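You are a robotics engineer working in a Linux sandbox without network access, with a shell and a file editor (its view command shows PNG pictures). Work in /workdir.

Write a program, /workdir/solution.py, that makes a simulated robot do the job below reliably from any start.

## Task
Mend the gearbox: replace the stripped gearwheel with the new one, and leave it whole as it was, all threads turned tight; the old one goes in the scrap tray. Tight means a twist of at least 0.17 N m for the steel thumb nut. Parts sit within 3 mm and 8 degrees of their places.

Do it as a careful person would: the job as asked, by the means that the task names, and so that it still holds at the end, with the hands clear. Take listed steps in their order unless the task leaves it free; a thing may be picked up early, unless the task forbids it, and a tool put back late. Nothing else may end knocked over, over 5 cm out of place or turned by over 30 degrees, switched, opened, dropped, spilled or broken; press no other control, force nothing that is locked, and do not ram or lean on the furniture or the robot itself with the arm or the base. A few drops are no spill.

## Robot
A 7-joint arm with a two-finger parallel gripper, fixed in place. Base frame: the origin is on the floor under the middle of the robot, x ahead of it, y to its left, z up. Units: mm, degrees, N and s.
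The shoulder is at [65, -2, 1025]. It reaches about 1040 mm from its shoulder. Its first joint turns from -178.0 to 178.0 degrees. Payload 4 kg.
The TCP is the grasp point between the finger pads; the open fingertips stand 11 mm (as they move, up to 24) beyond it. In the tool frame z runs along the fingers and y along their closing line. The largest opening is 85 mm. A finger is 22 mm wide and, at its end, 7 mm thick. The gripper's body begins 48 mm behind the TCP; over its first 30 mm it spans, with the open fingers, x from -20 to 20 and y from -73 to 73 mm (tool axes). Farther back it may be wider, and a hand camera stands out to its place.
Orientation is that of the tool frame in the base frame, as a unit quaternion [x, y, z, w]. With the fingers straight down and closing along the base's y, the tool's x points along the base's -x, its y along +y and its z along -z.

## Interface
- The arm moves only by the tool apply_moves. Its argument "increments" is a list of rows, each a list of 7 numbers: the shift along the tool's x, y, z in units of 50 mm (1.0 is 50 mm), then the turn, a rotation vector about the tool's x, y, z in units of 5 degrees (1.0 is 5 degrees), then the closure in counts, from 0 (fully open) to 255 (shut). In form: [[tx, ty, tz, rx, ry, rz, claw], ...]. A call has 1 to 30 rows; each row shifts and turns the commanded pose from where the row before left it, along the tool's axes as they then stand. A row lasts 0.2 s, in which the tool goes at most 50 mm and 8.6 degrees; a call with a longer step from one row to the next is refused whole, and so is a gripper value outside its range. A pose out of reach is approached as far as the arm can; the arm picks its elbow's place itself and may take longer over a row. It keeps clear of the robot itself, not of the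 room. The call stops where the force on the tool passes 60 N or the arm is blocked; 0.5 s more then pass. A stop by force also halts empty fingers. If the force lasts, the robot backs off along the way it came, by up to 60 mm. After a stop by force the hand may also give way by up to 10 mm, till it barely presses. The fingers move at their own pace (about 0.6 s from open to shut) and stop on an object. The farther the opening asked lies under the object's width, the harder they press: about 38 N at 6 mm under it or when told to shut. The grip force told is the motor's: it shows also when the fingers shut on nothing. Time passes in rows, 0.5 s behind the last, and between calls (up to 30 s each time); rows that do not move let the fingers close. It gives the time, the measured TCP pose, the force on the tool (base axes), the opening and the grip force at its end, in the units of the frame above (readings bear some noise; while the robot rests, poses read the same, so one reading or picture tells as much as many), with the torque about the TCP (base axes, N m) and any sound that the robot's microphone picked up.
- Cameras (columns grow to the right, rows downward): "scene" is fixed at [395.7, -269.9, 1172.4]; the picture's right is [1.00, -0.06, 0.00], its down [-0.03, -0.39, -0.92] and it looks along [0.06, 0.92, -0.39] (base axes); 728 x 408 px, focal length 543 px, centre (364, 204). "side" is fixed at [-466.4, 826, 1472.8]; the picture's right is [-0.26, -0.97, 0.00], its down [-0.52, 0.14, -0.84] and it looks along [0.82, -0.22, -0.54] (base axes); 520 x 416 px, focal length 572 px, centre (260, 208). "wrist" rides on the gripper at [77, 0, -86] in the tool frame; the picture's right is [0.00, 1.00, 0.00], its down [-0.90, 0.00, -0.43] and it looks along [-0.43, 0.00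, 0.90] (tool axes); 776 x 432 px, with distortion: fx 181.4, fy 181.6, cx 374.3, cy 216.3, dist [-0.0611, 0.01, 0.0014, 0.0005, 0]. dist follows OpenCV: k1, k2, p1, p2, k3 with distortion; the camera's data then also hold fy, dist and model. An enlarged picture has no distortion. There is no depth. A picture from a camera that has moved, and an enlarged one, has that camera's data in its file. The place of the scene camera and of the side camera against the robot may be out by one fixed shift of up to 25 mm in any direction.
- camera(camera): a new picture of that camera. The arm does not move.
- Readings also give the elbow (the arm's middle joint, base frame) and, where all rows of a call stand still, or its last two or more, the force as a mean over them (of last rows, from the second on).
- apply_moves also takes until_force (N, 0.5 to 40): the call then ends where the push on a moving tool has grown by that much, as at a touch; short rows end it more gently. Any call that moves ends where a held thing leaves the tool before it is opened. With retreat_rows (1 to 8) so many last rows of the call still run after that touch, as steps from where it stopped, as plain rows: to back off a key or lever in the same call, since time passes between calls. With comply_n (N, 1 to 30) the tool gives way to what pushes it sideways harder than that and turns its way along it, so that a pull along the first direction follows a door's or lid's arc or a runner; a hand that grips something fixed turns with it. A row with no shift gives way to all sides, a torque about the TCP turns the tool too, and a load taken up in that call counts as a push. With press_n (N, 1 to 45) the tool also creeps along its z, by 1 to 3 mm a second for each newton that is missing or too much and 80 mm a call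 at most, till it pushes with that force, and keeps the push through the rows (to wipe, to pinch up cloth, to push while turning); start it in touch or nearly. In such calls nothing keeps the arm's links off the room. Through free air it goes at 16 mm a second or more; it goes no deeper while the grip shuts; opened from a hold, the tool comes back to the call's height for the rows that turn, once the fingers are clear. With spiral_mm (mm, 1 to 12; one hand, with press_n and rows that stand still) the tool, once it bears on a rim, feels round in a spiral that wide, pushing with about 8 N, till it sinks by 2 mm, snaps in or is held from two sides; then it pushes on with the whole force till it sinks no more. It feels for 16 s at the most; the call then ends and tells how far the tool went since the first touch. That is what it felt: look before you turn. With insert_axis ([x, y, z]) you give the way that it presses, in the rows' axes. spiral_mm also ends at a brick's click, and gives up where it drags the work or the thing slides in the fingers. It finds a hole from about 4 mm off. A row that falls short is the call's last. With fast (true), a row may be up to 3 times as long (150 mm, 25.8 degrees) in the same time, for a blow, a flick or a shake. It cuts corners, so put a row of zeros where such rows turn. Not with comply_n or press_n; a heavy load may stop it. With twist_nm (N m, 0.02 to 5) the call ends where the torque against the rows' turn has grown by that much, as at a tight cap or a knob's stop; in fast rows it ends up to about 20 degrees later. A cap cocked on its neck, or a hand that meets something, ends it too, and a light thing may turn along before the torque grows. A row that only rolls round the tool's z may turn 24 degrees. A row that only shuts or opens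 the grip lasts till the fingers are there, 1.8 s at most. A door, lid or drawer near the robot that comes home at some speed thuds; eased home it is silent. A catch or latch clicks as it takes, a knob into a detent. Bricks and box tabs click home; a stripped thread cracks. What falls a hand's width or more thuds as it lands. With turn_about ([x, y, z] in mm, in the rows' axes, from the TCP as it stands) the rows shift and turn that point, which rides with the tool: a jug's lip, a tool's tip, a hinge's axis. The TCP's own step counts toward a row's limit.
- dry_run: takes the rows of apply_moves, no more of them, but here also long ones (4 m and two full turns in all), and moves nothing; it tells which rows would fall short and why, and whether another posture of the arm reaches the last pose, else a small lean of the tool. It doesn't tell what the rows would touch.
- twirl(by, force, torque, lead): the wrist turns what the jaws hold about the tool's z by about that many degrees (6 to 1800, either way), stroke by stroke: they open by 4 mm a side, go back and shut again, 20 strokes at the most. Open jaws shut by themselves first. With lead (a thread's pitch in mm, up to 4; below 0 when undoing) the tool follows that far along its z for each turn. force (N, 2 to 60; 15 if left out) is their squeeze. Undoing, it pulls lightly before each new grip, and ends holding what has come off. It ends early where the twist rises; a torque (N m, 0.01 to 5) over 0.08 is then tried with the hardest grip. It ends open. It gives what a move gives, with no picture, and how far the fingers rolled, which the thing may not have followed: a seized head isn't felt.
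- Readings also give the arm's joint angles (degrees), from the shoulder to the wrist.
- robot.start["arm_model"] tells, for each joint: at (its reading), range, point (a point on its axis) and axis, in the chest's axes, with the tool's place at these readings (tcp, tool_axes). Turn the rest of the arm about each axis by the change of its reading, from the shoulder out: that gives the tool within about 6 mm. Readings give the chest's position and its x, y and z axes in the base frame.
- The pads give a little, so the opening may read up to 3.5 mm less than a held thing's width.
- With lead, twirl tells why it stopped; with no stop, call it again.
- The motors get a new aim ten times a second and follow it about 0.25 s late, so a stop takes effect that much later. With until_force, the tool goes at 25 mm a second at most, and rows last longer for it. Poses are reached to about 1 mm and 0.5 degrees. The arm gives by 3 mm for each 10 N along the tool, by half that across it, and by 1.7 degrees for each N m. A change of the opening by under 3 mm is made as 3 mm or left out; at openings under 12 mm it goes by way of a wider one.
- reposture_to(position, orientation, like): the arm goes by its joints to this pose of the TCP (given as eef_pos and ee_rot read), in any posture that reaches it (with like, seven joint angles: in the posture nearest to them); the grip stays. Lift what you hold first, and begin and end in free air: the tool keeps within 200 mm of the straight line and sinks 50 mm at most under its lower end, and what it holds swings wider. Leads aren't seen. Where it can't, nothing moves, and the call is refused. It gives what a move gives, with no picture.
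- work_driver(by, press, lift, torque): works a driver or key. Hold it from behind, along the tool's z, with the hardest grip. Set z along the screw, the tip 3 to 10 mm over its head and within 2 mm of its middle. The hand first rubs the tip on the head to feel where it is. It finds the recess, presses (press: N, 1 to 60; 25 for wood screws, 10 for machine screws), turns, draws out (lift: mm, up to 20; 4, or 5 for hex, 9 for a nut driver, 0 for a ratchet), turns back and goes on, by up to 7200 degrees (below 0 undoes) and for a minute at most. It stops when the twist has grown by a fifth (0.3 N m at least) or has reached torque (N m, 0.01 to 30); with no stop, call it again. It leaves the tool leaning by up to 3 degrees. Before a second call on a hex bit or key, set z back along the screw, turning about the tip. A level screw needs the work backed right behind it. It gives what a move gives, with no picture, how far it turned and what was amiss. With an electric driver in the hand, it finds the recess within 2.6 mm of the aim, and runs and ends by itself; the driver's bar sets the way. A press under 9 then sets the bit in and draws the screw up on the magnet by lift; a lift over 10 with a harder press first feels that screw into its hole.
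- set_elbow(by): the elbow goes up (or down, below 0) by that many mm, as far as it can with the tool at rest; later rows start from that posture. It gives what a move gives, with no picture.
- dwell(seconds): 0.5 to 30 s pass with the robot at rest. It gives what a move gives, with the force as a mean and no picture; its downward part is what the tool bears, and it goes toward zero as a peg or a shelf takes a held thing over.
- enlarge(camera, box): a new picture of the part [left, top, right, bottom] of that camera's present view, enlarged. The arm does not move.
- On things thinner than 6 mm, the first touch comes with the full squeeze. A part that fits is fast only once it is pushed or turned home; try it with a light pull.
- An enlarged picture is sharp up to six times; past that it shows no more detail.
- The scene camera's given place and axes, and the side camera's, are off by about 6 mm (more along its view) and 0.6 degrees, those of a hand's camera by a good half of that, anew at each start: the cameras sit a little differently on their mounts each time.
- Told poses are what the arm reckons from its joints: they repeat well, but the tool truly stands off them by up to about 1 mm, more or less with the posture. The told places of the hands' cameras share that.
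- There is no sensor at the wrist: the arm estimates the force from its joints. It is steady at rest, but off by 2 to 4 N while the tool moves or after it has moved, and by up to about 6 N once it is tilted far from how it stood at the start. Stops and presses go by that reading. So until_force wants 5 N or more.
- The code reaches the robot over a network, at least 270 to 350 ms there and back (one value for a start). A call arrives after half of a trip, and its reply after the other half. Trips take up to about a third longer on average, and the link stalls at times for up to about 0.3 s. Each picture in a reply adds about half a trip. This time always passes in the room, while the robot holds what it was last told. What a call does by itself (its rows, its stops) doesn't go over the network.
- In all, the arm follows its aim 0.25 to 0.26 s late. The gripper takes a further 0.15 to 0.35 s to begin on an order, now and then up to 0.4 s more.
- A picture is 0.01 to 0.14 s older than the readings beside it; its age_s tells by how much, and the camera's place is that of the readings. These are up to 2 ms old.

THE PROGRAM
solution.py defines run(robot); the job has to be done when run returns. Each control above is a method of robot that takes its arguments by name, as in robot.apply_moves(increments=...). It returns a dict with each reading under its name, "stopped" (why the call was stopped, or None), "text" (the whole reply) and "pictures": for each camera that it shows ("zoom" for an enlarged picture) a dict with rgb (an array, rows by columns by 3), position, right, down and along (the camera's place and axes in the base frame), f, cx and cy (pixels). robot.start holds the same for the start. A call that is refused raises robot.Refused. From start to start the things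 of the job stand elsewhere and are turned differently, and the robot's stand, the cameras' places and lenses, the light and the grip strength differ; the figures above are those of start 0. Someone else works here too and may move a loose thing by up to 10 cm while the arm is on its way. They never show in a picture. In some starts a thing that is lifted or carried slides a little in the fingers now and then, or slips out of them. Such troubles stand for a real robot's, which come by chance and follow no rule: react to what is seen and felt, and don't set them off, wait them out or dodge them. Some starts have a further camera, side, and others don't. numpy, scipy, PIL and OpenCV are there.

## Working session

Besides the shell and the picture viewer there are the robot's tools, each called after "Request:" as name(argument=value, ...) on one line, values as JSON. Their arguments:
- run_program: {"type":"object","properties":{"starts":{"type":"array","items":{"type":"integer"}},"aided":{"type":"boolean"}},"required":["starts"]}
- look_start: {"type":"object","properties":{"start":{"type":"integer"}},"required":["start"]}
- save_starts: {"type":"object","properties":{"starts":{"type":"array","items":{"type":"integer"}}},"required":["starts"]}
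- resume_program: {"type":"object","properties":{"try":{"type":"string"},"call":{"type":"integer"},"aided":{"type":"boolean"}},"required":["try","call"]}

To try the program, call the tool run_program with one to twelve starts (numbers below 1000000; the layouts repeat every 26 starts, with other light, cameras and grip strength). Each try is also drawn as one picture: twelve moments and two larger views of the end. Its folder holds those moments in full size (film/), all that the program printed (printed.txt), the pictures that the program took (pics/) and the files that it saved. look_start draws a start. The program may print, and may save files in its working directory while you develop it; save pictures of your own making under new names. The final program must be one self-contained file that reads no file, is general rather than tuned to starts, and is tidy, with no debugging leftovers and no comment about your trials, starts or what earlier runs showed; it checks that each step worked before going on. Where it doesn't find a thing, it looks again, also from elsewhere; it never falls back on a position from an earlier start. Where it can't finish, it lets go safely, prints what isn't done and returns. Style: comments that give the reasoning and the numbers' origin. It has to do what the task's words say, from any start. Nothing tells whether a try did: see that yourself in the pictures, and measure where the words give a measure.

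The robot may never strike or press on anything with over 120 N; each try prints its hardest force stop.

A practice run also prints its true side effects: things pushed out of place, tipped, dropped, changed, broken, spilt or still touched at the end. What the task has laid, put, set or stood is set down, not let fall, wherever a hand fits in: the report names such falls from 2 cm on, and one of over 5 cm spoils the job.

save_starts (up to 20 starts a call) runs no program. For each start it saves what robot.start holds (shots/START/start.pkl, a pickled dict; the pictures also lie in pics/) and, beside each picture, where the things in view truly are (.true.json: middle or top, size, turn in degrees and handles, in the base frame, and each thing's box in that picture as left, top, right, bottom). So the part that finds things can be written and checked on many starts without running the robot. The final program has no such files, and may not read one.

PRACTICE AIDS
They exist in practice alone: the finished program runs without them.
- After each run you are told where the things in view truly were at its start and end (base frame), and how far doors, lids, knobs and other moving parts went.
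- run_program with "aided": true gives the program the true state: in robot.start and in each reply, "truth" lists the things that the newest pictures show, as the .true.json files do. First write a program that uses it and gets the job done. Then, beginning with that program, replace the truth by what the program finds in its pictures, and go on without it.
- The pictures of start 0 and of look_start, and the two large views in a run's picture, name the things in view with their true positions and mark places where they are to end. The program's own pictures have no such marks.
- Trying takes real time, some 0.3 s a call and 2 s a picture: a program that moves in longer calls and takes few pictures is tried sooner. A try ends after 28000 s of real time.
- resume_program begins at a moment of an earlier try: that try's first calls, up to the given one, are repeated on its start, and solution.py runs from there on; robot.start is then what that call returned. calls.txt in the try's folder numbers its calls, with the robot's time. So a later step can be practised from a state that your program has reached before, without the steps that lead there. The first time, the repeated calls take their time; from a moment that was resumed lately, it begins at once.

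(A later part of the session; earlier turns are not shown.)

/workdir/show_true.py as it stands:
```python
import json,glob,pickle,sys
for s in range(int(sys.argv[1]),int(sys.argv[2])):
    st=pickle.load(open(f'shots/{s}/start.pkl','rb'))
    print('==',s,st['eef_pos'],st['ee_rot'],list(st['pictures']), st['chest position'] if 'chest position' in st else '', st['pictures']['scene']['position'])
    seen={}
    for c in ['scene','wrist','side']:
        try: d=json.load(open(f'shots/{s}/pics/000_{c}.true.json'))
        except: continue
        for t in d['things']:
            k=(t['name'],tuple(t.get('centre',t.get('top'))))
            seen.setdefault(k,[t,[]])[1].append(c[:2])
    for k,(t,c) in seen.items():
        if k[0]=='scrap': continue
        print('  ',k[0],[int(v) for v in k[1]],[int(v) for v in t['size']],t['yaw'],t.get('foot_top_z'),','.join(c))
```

View /workdir/pics/m1.png

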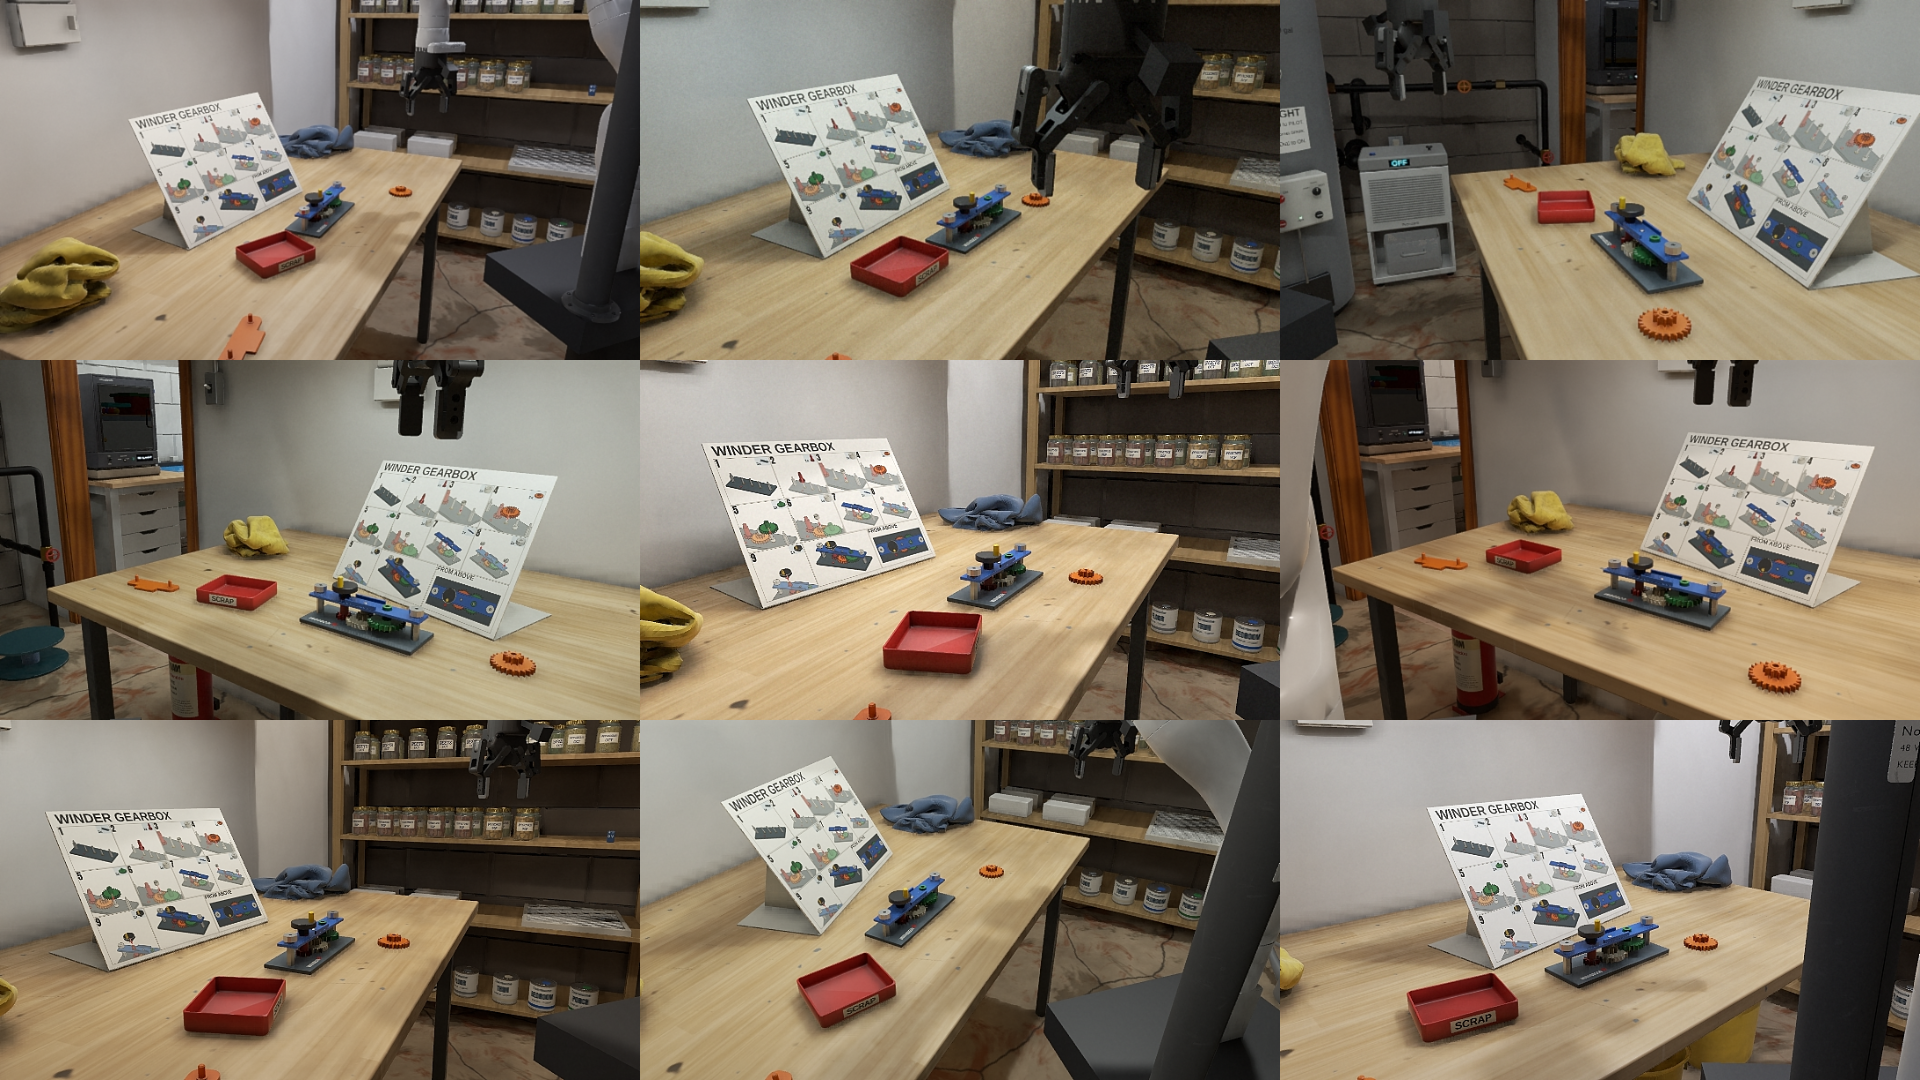

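```bash
cd /workdir; cat > solution.py <<'E'
import numpy as np, cv2, pickle
from scipy.spatial.transform import Rotation as Rot

def down(yaw):
    return Rot.from_euler('z', yaw, degrees=True) * Rot.from_quat([0,1,0,0])

class Arm:
    def __init__(s, robot):
        s.r = robot; s.last = robot.start; s.claw = 0
        s.p = np.array(robot.start['eef_pos'], float); s.R = Rot.from_quat(robot.start['ee_rot'])
    def goto(s, p, R, step=40, **kw):
        p = np.array(p, float)
        s.p = np.array(s.last['eef_pos'], float); s.R = Rot.from_quat(s.last['ee_rot'])
        rv = (s.R.inv()*R).as_rotvec(degrees=True)
        n = int(max(1, np.ceil(np.linalg.norm(p-s.p)/step), np.ceil(np.linalg.norm(rv)/8)))
        rows = []; Rc = s.R
        for i in range(n):
            rows.append([*(Rc.inv().apply((p-s.p)/n)/50), *(rv/n/5), s.claw])
            Rc = Rc*Rot.from_rotvec(rv/n, degrees=True)
        s.last = s.r.apply_moves(increments=[[float(v) for v in r] for r in rows], **kw)
        print('goto', p, '->', s.last['text'], list(s.last['pictures']))
        return s.last

def proj(c, P):
    d = np.array(P)-c['position']
    return c['cx']+c['f']*d@c['right']/(d@c['along']), c['cy']+c['f']*d@c['down']/(d@c['along'])

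def run(robot):
    print([a for a in dir(robot) if not a.startswith('_')])
    a = Arm(robot)
    T = {t['name']: t for t in robot.start['truth']}
    print(robot.start['truth'])
    B = np.array(T['gear bridge']['centre'])
    for box in ([390,50,610,240],[410,60,510,140],[490,70,610,160],[390,120,500,210],[460,140,580,235],[350,195,510,310]):
        r = robot.enlarge(camera='scene', box=box)
        print(r['text'], {k:(v.shape if k=='rgb' else v) for k,v in r['pictures']['zoom'].items()})
    for box in ([40,70,250,260],[40,100,150,190],[130,75,240,165],[60,160,170,260],[140,130,250,220],[250,170,340,255]):
        r = robot.enlarge(camera='side', box=box)
    a.goto([B[0]-30,B[1]-30,900], down(45))
    r = robot.camera(camera='wrist'); print(r['text'], r.get('truth'))
    r = robot.enlarge(camera='wrist', box=[260,130,490,290])
    print(r['text'], {k:(v.shape if k=='rgb' else v) for k,v in r['pictures']['zoom'].items()})
    a.goto([B[0]-70,B[1]-70,800], down(45))
    r = robot.camera(camera='wrist')
    r = robot.enlarge(camera='wrist', box=[220,180,530,400])
E
```

```text
(no output)
```

Request:
run_program(starts=[0], aided=true)

```text
start 0: the program ran to its end; ended at 13 s after 18 calls; force stops 0; side effects: none; picture: runs/003_start0/film.png
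truly, at the start (base frame, mm): drive pinion middle [499.0, 502.0, 778.0], turned -45.0 degrees; gearwheel middle [631.0, 233.0, 750.0], turned -46.0 degrees; output gear middle [559.0, 442.0, 778.0], turned -45.0 degrees; gear bridge middle [529.0, 472.0, 790.0], turned -45.0 degrees; crank wheel middle [499.0, 502.0, 812.0], turned -45.0 degrees; steel thumb nut middle [462.0, 540.0, 796.0], turned -45.0 degrees; steel thumb nut middle [596.0, 405.0, 796.0], turned -45.0 degrees; stripped gearwheel middle [530.0, 474.0, 762.0], turned -45.0 degrees; scrap top [347.0, 672.0, 744.0], turned -24.0 degrees; scrap tray middle [347.0, 672.0, 754.0], turned -24.0 degrees; roller cheek middle [125.0, 748.0, 750.0], turned -32.0 degrees
truly, at the end (base frame, mm): drive pinion middle [499.0, 502.0, 778.0], turned -45.0 degrees; gearwheel middle [631.0, 233.0, 750.0], turned -46.0 degrees; shaft spacer middle [529.0, 472.0, 778.0], turned -45.0 degrees; output gear middle [559.0, 442.0, 778.0], turned -45.0 degrees; gear bridge middle [529.0, 472.0, 790.0], turned -45.0 degrees; crank wheel middle [499.0, 502.0, 812.0], turned -45.0 degrees; steel thumb nut middle [462.0, 540.0, 796.0], turned -45.0 degrees; steel thumb nut middle [596.0, 405.0, 796.0], turned -45.0 degrees; stripped gearwheel middle [530.0, 474.0, 762.0], turned -45.0 degrees; scrap top [347.0, 672.0, 744.0], turned -24.0 degrees; gearbox base middle [529.0, 472.0, 769.0], turned -45.0 degrees; scrap tray middle [347.0, 672.0, 754.0], turned -24.0 degrees; gearbox leaflet middle [695.0, 758.0, 873.0], turned -63.0 degrees
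.0, 1024.7]
chest axes: [[1.0, 0.0, 0.0], [0.0, 1.0, 0.0], [0.0, 0.0, 1.0]] []
taken [{'name': 'drive pinion', 'centre': [499.0, 502.0, 778.0], 'size': [29.0, 28.0, 52.0], 'yaw': -45.0, 'tilt': 0, 'foot_top_z': [752.0, 804.0]}, {'name': 'gearwheel', 'centre': [631.0, 233.0, 750.0], 'size': [64.0, 64.0, 21.0], 'yaw': -46.0, 'tilt': 0, 'foot_top_z': [740.0, 761.0]}, {'name': 'output gear', 'centre': [559.0, 442.0, 778.0], 'size': [64.0, 64.0, 32.0], 'yaw': -45.0, 'tilt': 0, 'foot_top_z': [762.0, 794.0]}, {'name': 'gear bridge', 'centre': [529.0, 472.0, 790.0], 'size': [216.0, 38.0, 12.0], 'yaw': -45.0, 'tilt': 0, 'foot_top_z': [784.0, 796.0]}, {'name': 'crank wheel', 'centre': [499.0, 502.0, 812.0], 'size': [46.0, 46.0, 41.0], 'yaw': -45.0, 'tilt': 0, 'foot_top_z': [792.0, 833.0]}, {'name': 'steel thumb nut', 'centre': [462.0, 540.0, 796.0], 'size': [24.0, 24.0, 14.0], 'yaw': -45.0, 'tilt': 0, 'foot_top_z': [789.0, 803.0]}, {'name': 'steel thumb nut', 'centre': [596.0, 405.0, 796.0], 'size': [24.0, 24.0, 14.0], 'yaw': -45.0, 'tilt': 0, 'foot_top_z': [789.0, 803.0]}, {'name': 'stripped gearwheel', 'centre': [530.0, 474.0, 762.0], 'size': [64.0, 60.0, 21.0], 'yaw': -45.0, 'tilt': 0, 'foot_top_z': [752.0, 773.0]}, {'name': 'scrap', 'top': [347.0, 672.0, 744.0], 'size': [124.0, 104.0], 'yaw': -24.0}, {'name': 'gearbox base', 'centre': [529.0, 472.0, 769.0], 'size': [220.0, 90.0, 58.0], 'yaw': -45.0, 'tilt': 0, 'foot_top_z': [740.0, 798.0]}, {'name': 'scrap tray', 'centre': [347.0, 672.0, 754.0], 'size': [130.0, 110.0, 28.0], 'yaw': -24.0, 'tilt': 0, 'foot_top_z': [740.0, 768.0]}, {'name': 'gearbox leaflet', 'centre': [695.0, 758.0, 873.0], 'size': [420.0, 193.0, 265.0], 'yaw': -63.0, 'tilt': 0, 'foot_top_z': [740.0, 1005.0]}]
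2.63 times; it has an f, cx and cy of its own {'position': array([445.7, 387.3, 986.4]), 'right': array([-0.7098,  0.7044, -0.0008]), 'down': array([0.6365, 0.6418, 0.4279]), 'along': array([ 0.3018,  0.3032, -0.9039]), 'f': 477.0, 'cx': 386.2, 'cy': 236.3, 'age_s': 0.035, 'rgb': (436, 776, 3)}
goto [459. 402. 800.] -> t: 12.1
eef_pos: [459.3, 402.7, 800.5]
ee_rot: [-0.381, 0.924, 0.0, 0.006]
contact_force: [-0.9, 0.2, -0.4]
ft_torque: [0.03, -0.19, 0.03]
gripper_width: 85.3
gripper_force: 0.0
joint angles: [34.4, 50.7, -20.2, 78.6, 19.8, 53.5, 165.3]
elbow: [331.1, 178.0, 1293.1]
joints allow a turn about the tool's z of: [360.0, -30.0]
chest position: [-0.1, -0.0, 1024.7]
chest axes: [[1.0, 0.0, 0.0], [0.0, 1.0, 0.0], [0.0, 0.0, 1.0]] []
```

```bash
cd /workdir; ls runs/003_start0 runs/003_start0/*/; cat runs/003_start0/calls.txt; cut -c1-400 runs/003_start0/printed.txt | head -40
python3 -c "
import cv2,glob
for f in sorted(glob.glob('runs/003_start0/pics/*.png')): print(f,cv2.imread(f).shape)"
```

```text
runs/003_start0:
calls.txt
film
film.png
pics
printed.txt
solution.py

runs/003_start0/film/:
00_0s.png
01_0s.png
02_5s.png
03_5s.png
04_5s.png
05_5s.png
06_12s.png
07_12s.png
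08_12s.png
09_12s.png
10_13s.png
11_13s.png

runs/003_start0/pics/:
000_scene.json
000_scene.png
000_side.json
000_side.png
000_wrist.json
000_wrist.png
001_zoom.json
001_zoom.png
002_zoom.json
002_zoom.png
003_zoom.json
003_zoom.png
004_zoom.json
004_zoom.png
005_zoom.json
005_zoom.png
006_zoom.json
006_zoom.png
007_zoom.json
007_zoom.png
008_zoom.json
008_zoom.png
009_zoom.json
009_zoom.png
010_zoom.json
010_zoom.png
012_zoom.json
012_zoom.png
013_zoom.json
013_zoom.png
015_wrist.json
015_wrist.png
016_zoom.json
016_zoom.png
019_wrist.json
019_wrist.png
020_zoom.json
020_zoom.png
1 0.2 s enlarge
2 0.8 s enlarge
3 1.4 s enlarge
4 1.9 s enlarge
5 2.5 s enlarge
6 3.1 s enlarge
7 3.7 s enlarge
8 4.3 s enlarge
9 4.8 s enlarge
10 5.4 s enlarge
11 6.0 s enlarge
12 6.5 s enlarge
13 9.4 s apply_moves
14 9.8 s camera
15 10.4 s enlarge
16 12.1 s apply_moves
17 12.5 s camera
18 13.1 s enlarge
['Refused', 'start']
[{'name': 'drive pinion', 'centre': [499.0, 502.0, 778.0], 'size': [29.0, 28.0, 52.0], 'yaw': -45.0, 'tilt': 0, 'foot_top_z': [752.0, 804.0]}, {'name': 'gearwheel', 'centre': [631.0, 233.0, 750.0], 'size': [64.0, 64.0, 21.0], 'yaw': -46.0, 'tilt': 0, 'foot_top_z': [740.0, 761.0]}, {'name': 'output gear', 'centre': [559.0, 442.0, 778.0], 'size': [64.0, 64.0, 32.0], 'yaw': -45.0, 'tilt': 0, 'foot_to
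2.15 times; it has an f, cx and cy of its own {'position': array([ 395.7, -269.9, 1172.4]), 'right': array([ 0.9979, -0.0647,  0.    ]), 'down': array([-0.0253, -0.3899, -0.9205]), 'along': array([ 0.0596,  0.9186, -0.3907]), 'f': 1166.3, 'cx': 72.0, 'cy': 330.7, 'age_s': 0.052, 'rgb': (408, 728, 3)}
5.10 times; it has an f, cx and cy of its own {'position': array([ 395.7, -269.9, 1172.4]), 'right': array([ 0.9979, -0.0647,  0.    ]), 'down': array([-0.0253, -0.3899, -0.9205]), 'along': array([ 0.0596,  0.9186, -0.3907]), 'f': 2770.1, 'cx': -125.6, 'cy': 734.4, 'age_s': 0.028, 'rgb': (408, 728, 3)}
4.53 times; it has an f, cx and cy of its own {'position': array([ 395.7, -269.9, 1172.4]), 'right': array([ 0.9979, -0.0647,  0.    ]), 'down': array([-0.0253, -0.3899, -0.9205]), 'along': array([ 0.0596,  0.9186, -0.3907]), 'f': 2462.3, 'cx': -479.2, 'cy': 607.5, 'age_s': 0.054, 'rgb': (408, 728, 3)}
4.53 times; it has an f, cx and cy of its own {'position': array([ 395.7, -269.9, 1172.4]), 'right': array([ 0.9979, -0.0647,  0.    ]), 'down': array([-0.0253, -0.3899, -0.9205]), 'along': array([ 0.0596,  0.9186, -0.3907]), 'f': 2462.3, 'cx': -3.2, 'cy': 380.8, 'age_s': 0.026, 'rgb': (408, 728, 3)}
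4.30 times; it has an f, cx and cy of its own {'position': array([ 395.7, -269.9, 1172.4]), 'right': array([ 0.9979, -0.0647,  0.    ]), 'down': array([-0.0253, -0.3899, -0.9205]), 'along': array([ 0.0596,  0.9186, -0.3907]), 'f': 2332.7, 'cx': -306.0, 'cy': 274.9, 'age_s': 0.049, 'rgb': (408, 728, 3)}
3.55 times; it has an f, cx and cy of its own {'position': array([ 395.7, -269.9, 1172.4]), 'right': array([ 0.9979, -0.0647,  0.    ]), 'down': array([-0.0253, -0.3899, -0.9205]), 'along': array([ 0.0596,  0.9186, -0.3907]), 'f': 1927.0, 'cx': 129.8, 'cy': 31.9, 'age_s': 0.031, 'rgb': (408, 728, 3)}
goto [499. 442. 900.] -> t: 9.4
eef_pos: [499.4, 441.9, 900.2]
ee_rot: [-0.385, 0.923, 0.0, -0.003]
contact_force: [-1.0, -0.4, 0.2]
ft_torque: [0.12, -0.16, 0.0]
gripper_width: 85.3
gripper_force: 0.0
joint angles: [39.4, 50.9, -13.7, 55.4, 10.8, 75.0, 174.3]
elbow: [314.9, 202.0, 1291.0]
joints allow a turn about the tool's z of: [360.0, -10.0]
chest position: [-0.1, -0.0, 1024.7]
chest axes: [[1.0, 0.0, 0.0], [0.0, 1.0, 0.0], [0.0, 0.0, 1.0]] []
taken [{'name': 'drive pinion', 'centre': [499.0, 502.0, 778.0], 'size': [29.0, 28.0, 52.0], 'yaw': -45.0, 'tilt': 0, 'foot_top_z': [752.0, 804.0]}, {'name': 'gearwheel', 'centre': [631.0, 233.0, 750.0], 'size': [64.0, 64.0, 21.0], 'yaw': -46.0, 'tilt': 0, 'foot_top_z': [740.0, 761.0]}, {'name': 'output gear', 'centre': [559.0, 442.0, 778.0], 'size': [64.0, 64.0, 32.0], 'yaw': -45.0, 'tilt': 0, 'f
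2.63 times; it has an f, cx and cy of its own {'position': array([445.7, 387.3, 986.4]), 'right': array([-0.7098,  0.7044, -0.0008]), 'down': array([0.6365, 0.6418, 0.4279]), 'along': array([ 0.3018,  0.3032, -0.9039]), 'f': 477.0, 'cx': 386.2, 'cy': 236.3, 'age_s': 0.035, 'rgb': (436, 776, 3)}
goto [459. 402. 800.] -> t: 12.1
eef_pos: [459.3, 402.7, 800.5]
ee_rot: [-0.381, 0.924, 0.0, 0.006]
contact_force: [-0.9, 0.2, -0.4]
ft_torque: [0.03, -0.19, 0.03]
gripper_width: 85.3
gripper_force: 0.0
joint angles: [34.4, 50.7, -20.2, 78.6, 19.8, 53.5, 165.3]
elbow: [331.1, 178.0, 1293.1]
joints allow a turn about the tool's z of: [360.0, -30.0]
chest position: [-0.1, -0.0, 1024.7]
chest axes: [[1.0, 0.0, 0.0], [0.0, 1.0, 0.0], [0.0, 0.0, 1.0]] []
runs/003_start0/pics/000_scene.png (408, 728, 3)
runs/003_start0/pics/000_side.png (416, 520, 3)
runs/003_start0/pics/000_wrist.png (432, 776, 3)
runs/003_start0/pics/001_zoom.png (408, 728, 3)
runs/003_start0/pics/002_zoom.png (408, 728, 3)
runs/003_start0/pics/003_zoom.png (408, 728, 3)
runs/003_start0/pics/004_zoom.png (408, 728, 3)
runs/003_start0/pics/005_zoom.png (408, 728, 3)
runs/003_start0/pics/006_zoom.png (408, 728, 3)
runs/003_start0/pics/007_zoom.png (416, 520, 3)
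runs/003_start0/pics/008_zoom.png (416, 520, 3)
runs/003_start0/pics/009_zoom.png (416, 520, 3)
runs/003_start0/pics/010_zoom.png (416, 520, 3)
runs/003_start0/pics/012_zoom.png (416, 520, 3)
runs/003_start0/pics/013_zoom.png (416, 520, 3)
runs/003_start0/pics/015_wrist.png (432, 776, 3)
runs/003_start0/pics/016_zoom.png (436, 776, 3)
runs/003_start0/pics/019_wrist.png (432, 776, 3)
runs/003_start0/pics/020_zoom.png (436, 776, 3)
```

```bash
cd /workdir; cat > mont.py <<'E'
import cv2,sys,numpy as np
# usage: mont.py out cols width files...
out,cols,w=sys.argv[1],int(sys.argv[2]),int(sys.argv[3])
fs=sys.argv[4:]
ims=[cv2.imread(f) for f in fs]
ims=[cv2.resize(i,(w,int(i.shape[0]*w/i.shape[1])),interpolation=cv2.INTER_AREA if i.shape[1]>w else cv2.INTER_CUBIC) for i in ims]
for i,f in zip(ims,fs): cv2.putText(i,f.split('/')[-1][:-4],(3,13),0,0.45,(0,255,255),1)
h=max(i.shape[0] for i in ims)
ims=[np.pad(i,((0,h-i.shape[0]),(0,0),(0,0))) for i in ims]
while len(ims)%cols: ims.append(ims[0]*0)
cv2.imwrite(out,np.vstack([np.hstack(ims[i:i+cols]) for i in range(0,len(ims),cols)]))
E
P=runs/003_start0/pics; python3 mont.py pics/m.png 2 728 $P/00[2-5]_zoom.png;  python3 mont.py pics/m2.png 2 776 $P/006_zoom.png $P/015_wrist.png $P/016_zoom.png $P/020_zoom.png
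```

```text
(no output)
```

View /workdir/pics/m.png

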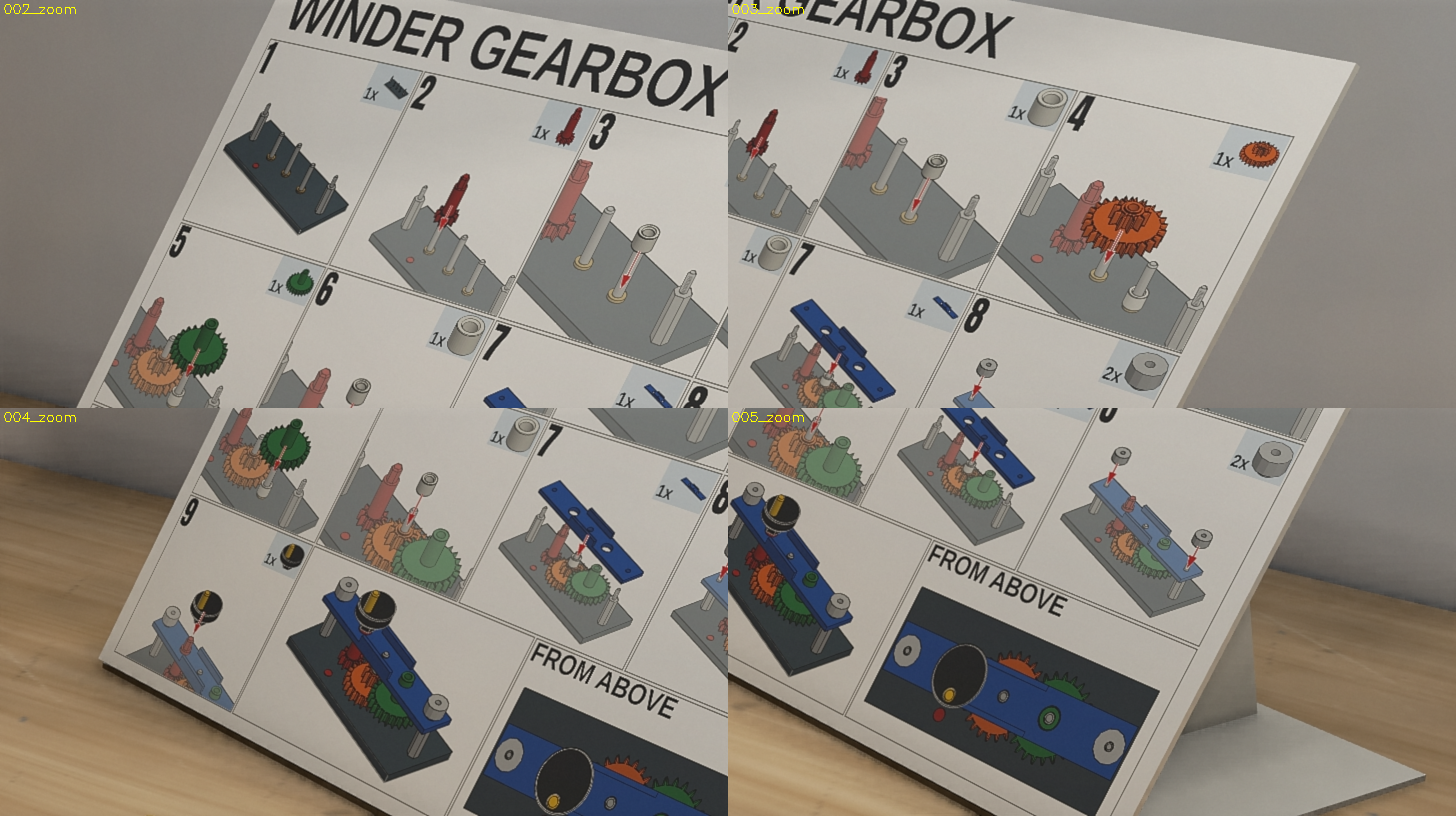

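View /workdir/pics/m2.png

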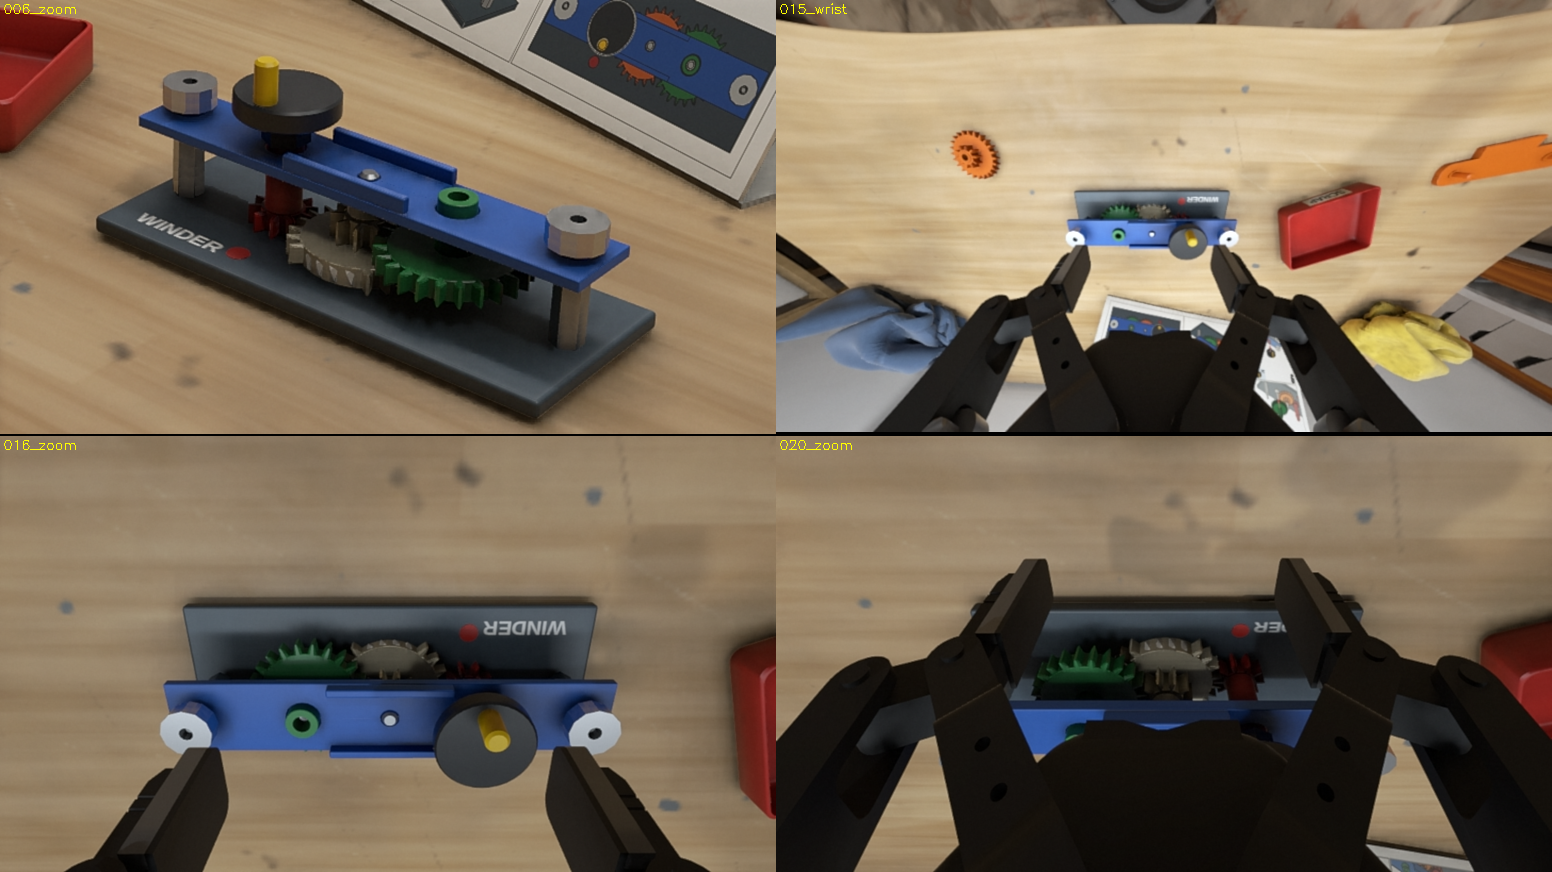

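```bash
cd /workdir
cat > solution.py <<'E'
import numpy as np, cv2, pickle
from scipy.spatial.transform import Rotation as Rot
np.set_printoptions(precision=2, suppress=True)
def down(yaw):
    return Rot.from_euler('z', yaw, degrees=True) * Rot.from_quat([0,1,0,0])

class Arm:
    def __init__(s, robot):
        s.r = robot; s.last = robot.start; s.claw = 0
        s.p = np.array(robot.start['eef_pos'], float); s.R = Rot.from_quat(robot.start['ee_rot'])
    def goto(s, p, R, step=40, still=0, **kw):
        p = np.array(p, float)
        rv = (s.R.inv()*R).as_rotvec(degrees=True)
        n = int(max(1, np.ceil(np.linalg.norm(p-s.p)/step), np.ceil(np.linalg.norm(rv)/8)))
        rows = []; Rc = s.R
        for i in range(n):
            rows.append([*(Rc.inv().apply((p-s.p)/n)/50), *(rv/n/5), s.claw])
            Rc = Rc*Rot.from_rotvec(rv/n, degrees=True)
        rows += [[0]*6+[s.claw]]*still
        s.last = L = s.r.apply_moves(increments=[[float(v) for v in r] for r in rows], **kw)
        s.p, s.R = p, R
        print('t',L['t'], p, 'err', np.array(L['eef_pos'])-p, (Rot.from_quat(L['ee_rot'])*R.inv()).as_rotvec(degrees=True), 'F', L['contact_force'], 'w', s.claw, L['gripper_width'], L['gripper_force'], L['stopped'])
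        return s.last
    def sync(s):
        s.p = np.array(s.last['eef_pos'], float)

def run(robot):
    a = Arm(robot)
    T = {t['name']: t for t in robot.start['truth']}
    B = np.array(T['gear bridge']['centre'])
    R = down(-45)
    P = np.array([B[0]-90,B[1]-90,850])
    a.goto(P, R)
    for i in range(3): a.goto(P, R)
    for i in range(6): a.goto(P+[0.3*(i+1),0,0], R)
    for i in range(6): a.goto(P+[1.8-0.3*(i+1),0,0], R)
    for d in ([50,0,0],[-50,0,0],[0,50,0],[0,-50,0],[0,0,50],[0,0,-30]):
        a.goto(P+d, R); a.goto(P, R)
    for d in ([50,0,0],[0,0,50]):
        a.goto(P+d, R); a.goto(P, R, step=5)
    for c in (30,60,100,140,180,200,220,230,255):
        a.claw=c; a.goto(P,R)
    for c in (255,180,120,60,0):
        a.claw=c; a.goto([P[0],P[1],775],R,still=3)
        r=a.goto([P[0],P[1],745],R,step=1,until_force=6); 
        if c==255: print(r['text'])
        a.sync()
        a.goto(a.p,R)
        a.goto(a.p+[0,0,1],R)
        a.goto(a.p+[0,0,1],R)
        a.goto([P[0],P[1],775],R)
E
```

```text
(no output)
```

Request:
run_program(starts=[0], aided=true)

```text
start 0: the program ran to its end; ended at 113 s after 71 calls; force stops 0; side effects: none; picture: runs/004_start0/film.png
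truly, at the start (base frame, mm): drive pinion middle [499.0, 502.0, 778.0], turned -45.0 degrees; gearwheel middle [631.0, 233.0, 750.0], turned -46.0 degrees; output gear middle [559.0, 442.0, 778.0], turned -45.0 degrees; gear bridge middle [529.0, 472.0, 790.0], turned -45.0 degrees; crank wheel middle [499.0, 502.0, 812.0], turned -45.0 degrees; steel thumb nut middle [462.0, 540.0, 796.0], turned -45.0 degrees; steel thumb nut middle [596.0, 405.0, 796.0], turned -45.0 degrees; stripped gearwheel middle [530.0, 474.0, 762.0], turned -45.0 degrees; scrap top [347.0, 672.0, 744.0], turned -24.0 degrees; scrap tray middle [347.0, 672.0, 754.0], turned -24.0 degrees; roller cheek middle [125.0, 748.0, 750.0], turned -32.0 degrees
truly, at the end (base frame, mm): drive pinion middle [499.0, 502.0, 778.0], turned -45.0 degrees; gearwheel middle [631.0, 233.0, 750.0], turned -46.0 degrees; shaft spacer middle [529.0, 472.0, 778.0], turned -45.0 degrees; output gear middle [559.0, 442.0, 778.0], turned -45.0 degrees; gear bridge middle [529.0, 472.0, 790.0], turned -45.0 degrees; crank wheel middle [499.0, 502.0, 812.0], turned -45.0 degrees; steel thumb nut middle [462.0, 540.0, 796.0], turned -45.0 degrees; steel thumb nut middle [596.0, 405.0, 796.0], turned -45.0 degrees; stripped gearwheel middle [530.0, 474.0, 762.0], turned -45.0 degrees; scrap top [347.0, 672.0, 744.0], turned -24.0 degrees; gearbox base middle [529.0, 472.0, 769.0], turned -45.0 degrees; scrap tray middle [347.0, 672.0, 754.0], turned -24.0 degrees; gearbox leaflet middle [695.0, 758.0, 873.0], turned -63.0 degrees
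. ] err [0.  0.1 0.1] [ 0.11 -0.04 -0.03] F [-1.3, 0.8, -1.3] w 180 24.8 0.0 None
t 77.0 [439. 382. 775.] err [-0.7  0.1 -0.4] [ 0.11 -0.04 -0.03] F [-1.5, 1.1, -0.4] w 180 24.8 0.0 None
t 79.3 [439. 382. 775.] err [-0.5 -0.1  0.4] [ 0.11 -0.04 -0.03] F [-0.6, 1.2, -0.8] w 120 44.8 0.1 None
t 83.5 [439. 382. 745.] err [ 0.3 -0.1 16.9] [ 0.    0.   -0.03] F [-0.7, 0.6, 2.0] w 120 44.8 0.0 stopped in row 16: the force on the tool changed by as much as was asked; the commanded pose now lies on the row's line, as far along as the tool got
t 84.6 [439.3 381.9 761.9] err [0. 0. 0.] [ 0.    0.   -0.03] F [-0.9, 0.5, 1.8] w 120 44.8 0.0 None
t 85.7 [439.3 381.9 762.9] err [-1.   0.   0.3] [ 0.11 -0.04 -0.03] F [-1.0, 1.0, 0.9] w 120 44.8 0.0 None
t 86.8 [439.3 381.9 763.9] err [-0.9  0.1  0. ] [ 0.11 -0.04 -0.03] F [-0.4, 0.2, -0.6] w 120 44.8 0.1 None
t 87.9 [439. 382. 775.] err [-1.1 -0.5 -0.1] [ 0.    0.   -0.03] F [-0.8, 0.6, 0.2] w 120 44.8 0.1 None
t 90.0 [439. 382. 775.] err [-0.8 -0.2  0.2] [ 0.11 -0.04 -0.03] F [-0.8, 0.5, 0.4] w 60 64.8 0.0 None
t 95.2 [439. 382. 745.] err [-0.2  0.3 12.8] [ 0.    0.   -0.03] F [0.7, 0.4, 1.7] w 60 64.8 0.5 stopped in row 22: the force on the tool changed by as much as was asked; the commanded pose now lies on the row's line, as far along as the tool got
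t 96.3 [438.8 382.3 757.8] err [0.  0.  0.1] [ 0.    0.   -0.03] F [0.5, 0.2, 1.5] w 60 64.8 0.1 None
t 97.3 [438.8 382.3 758.8] err [ 0.  -1.   0.2] [ 0.11 -0.04 -0.03] F [0.1, 1.2, 0.5] w 60 64.8 0.2 None
t 98.4 [438.8 382.3 759.8] err [ 0.  -0.7 -0.1] [ 0.11 -0.04 -0.03] F [-0.7, 1.3, 0.2] w 60 64.8 0.0 None
t 99.5 [439. 382. 775.] err [-0.7 -0.2 -0.3] [ 0.11 -0.04 -0.03] F [-0.8, 0.2, 0.3] w 60 64.8 0.0 None
t 101.7 [439. 382. 775.] err [-0.5 -0.7 -0.2] [ 0.11 -0.04 -0.03] F [-0.8, 0.1, 0.2] w 0 84.8 0.0 None
t 108.3 [439. 382. 745.] err [ 0.1 -0.2  5.9] [ 0.    0.   -0.03] F [-1.3, 0.3, 1.0] w 0 84.8 0.3 stopped in row 28: the force on the tool changed by as much as was asked; the commanded pose now lies on the row's line, as far along as the tool got
t 109.4 [439.1 381.8 750.9] err [-0.1  0.   0.1] [ 0.    0.   -0.03] F [-1.0, 0.2, 0.8] w 0 84.8 0.1 None
t 110.5 [439.1 381.8 751.9] err [-0.3 -0.2  0.1] [ 0.    0.   -0.03] F [-1.5, 0.0, -0.4] w 0 84.8 0.0 None
t 111.5 [439.1 381.8 752.9] err [-0.2 -0.3  0.3] [ 0.11 -0.04 -0.03] F [-1.4, 0.3, -0.9] w 0 84.8 0.0 None
t 112.6 [439. 382. 775.] err [-0.3 -0.5  0.1] [ 0.11 -0.04 -0.03] F [1.1, 0.2, 0.5] w 0 84.8 0.1 None
```

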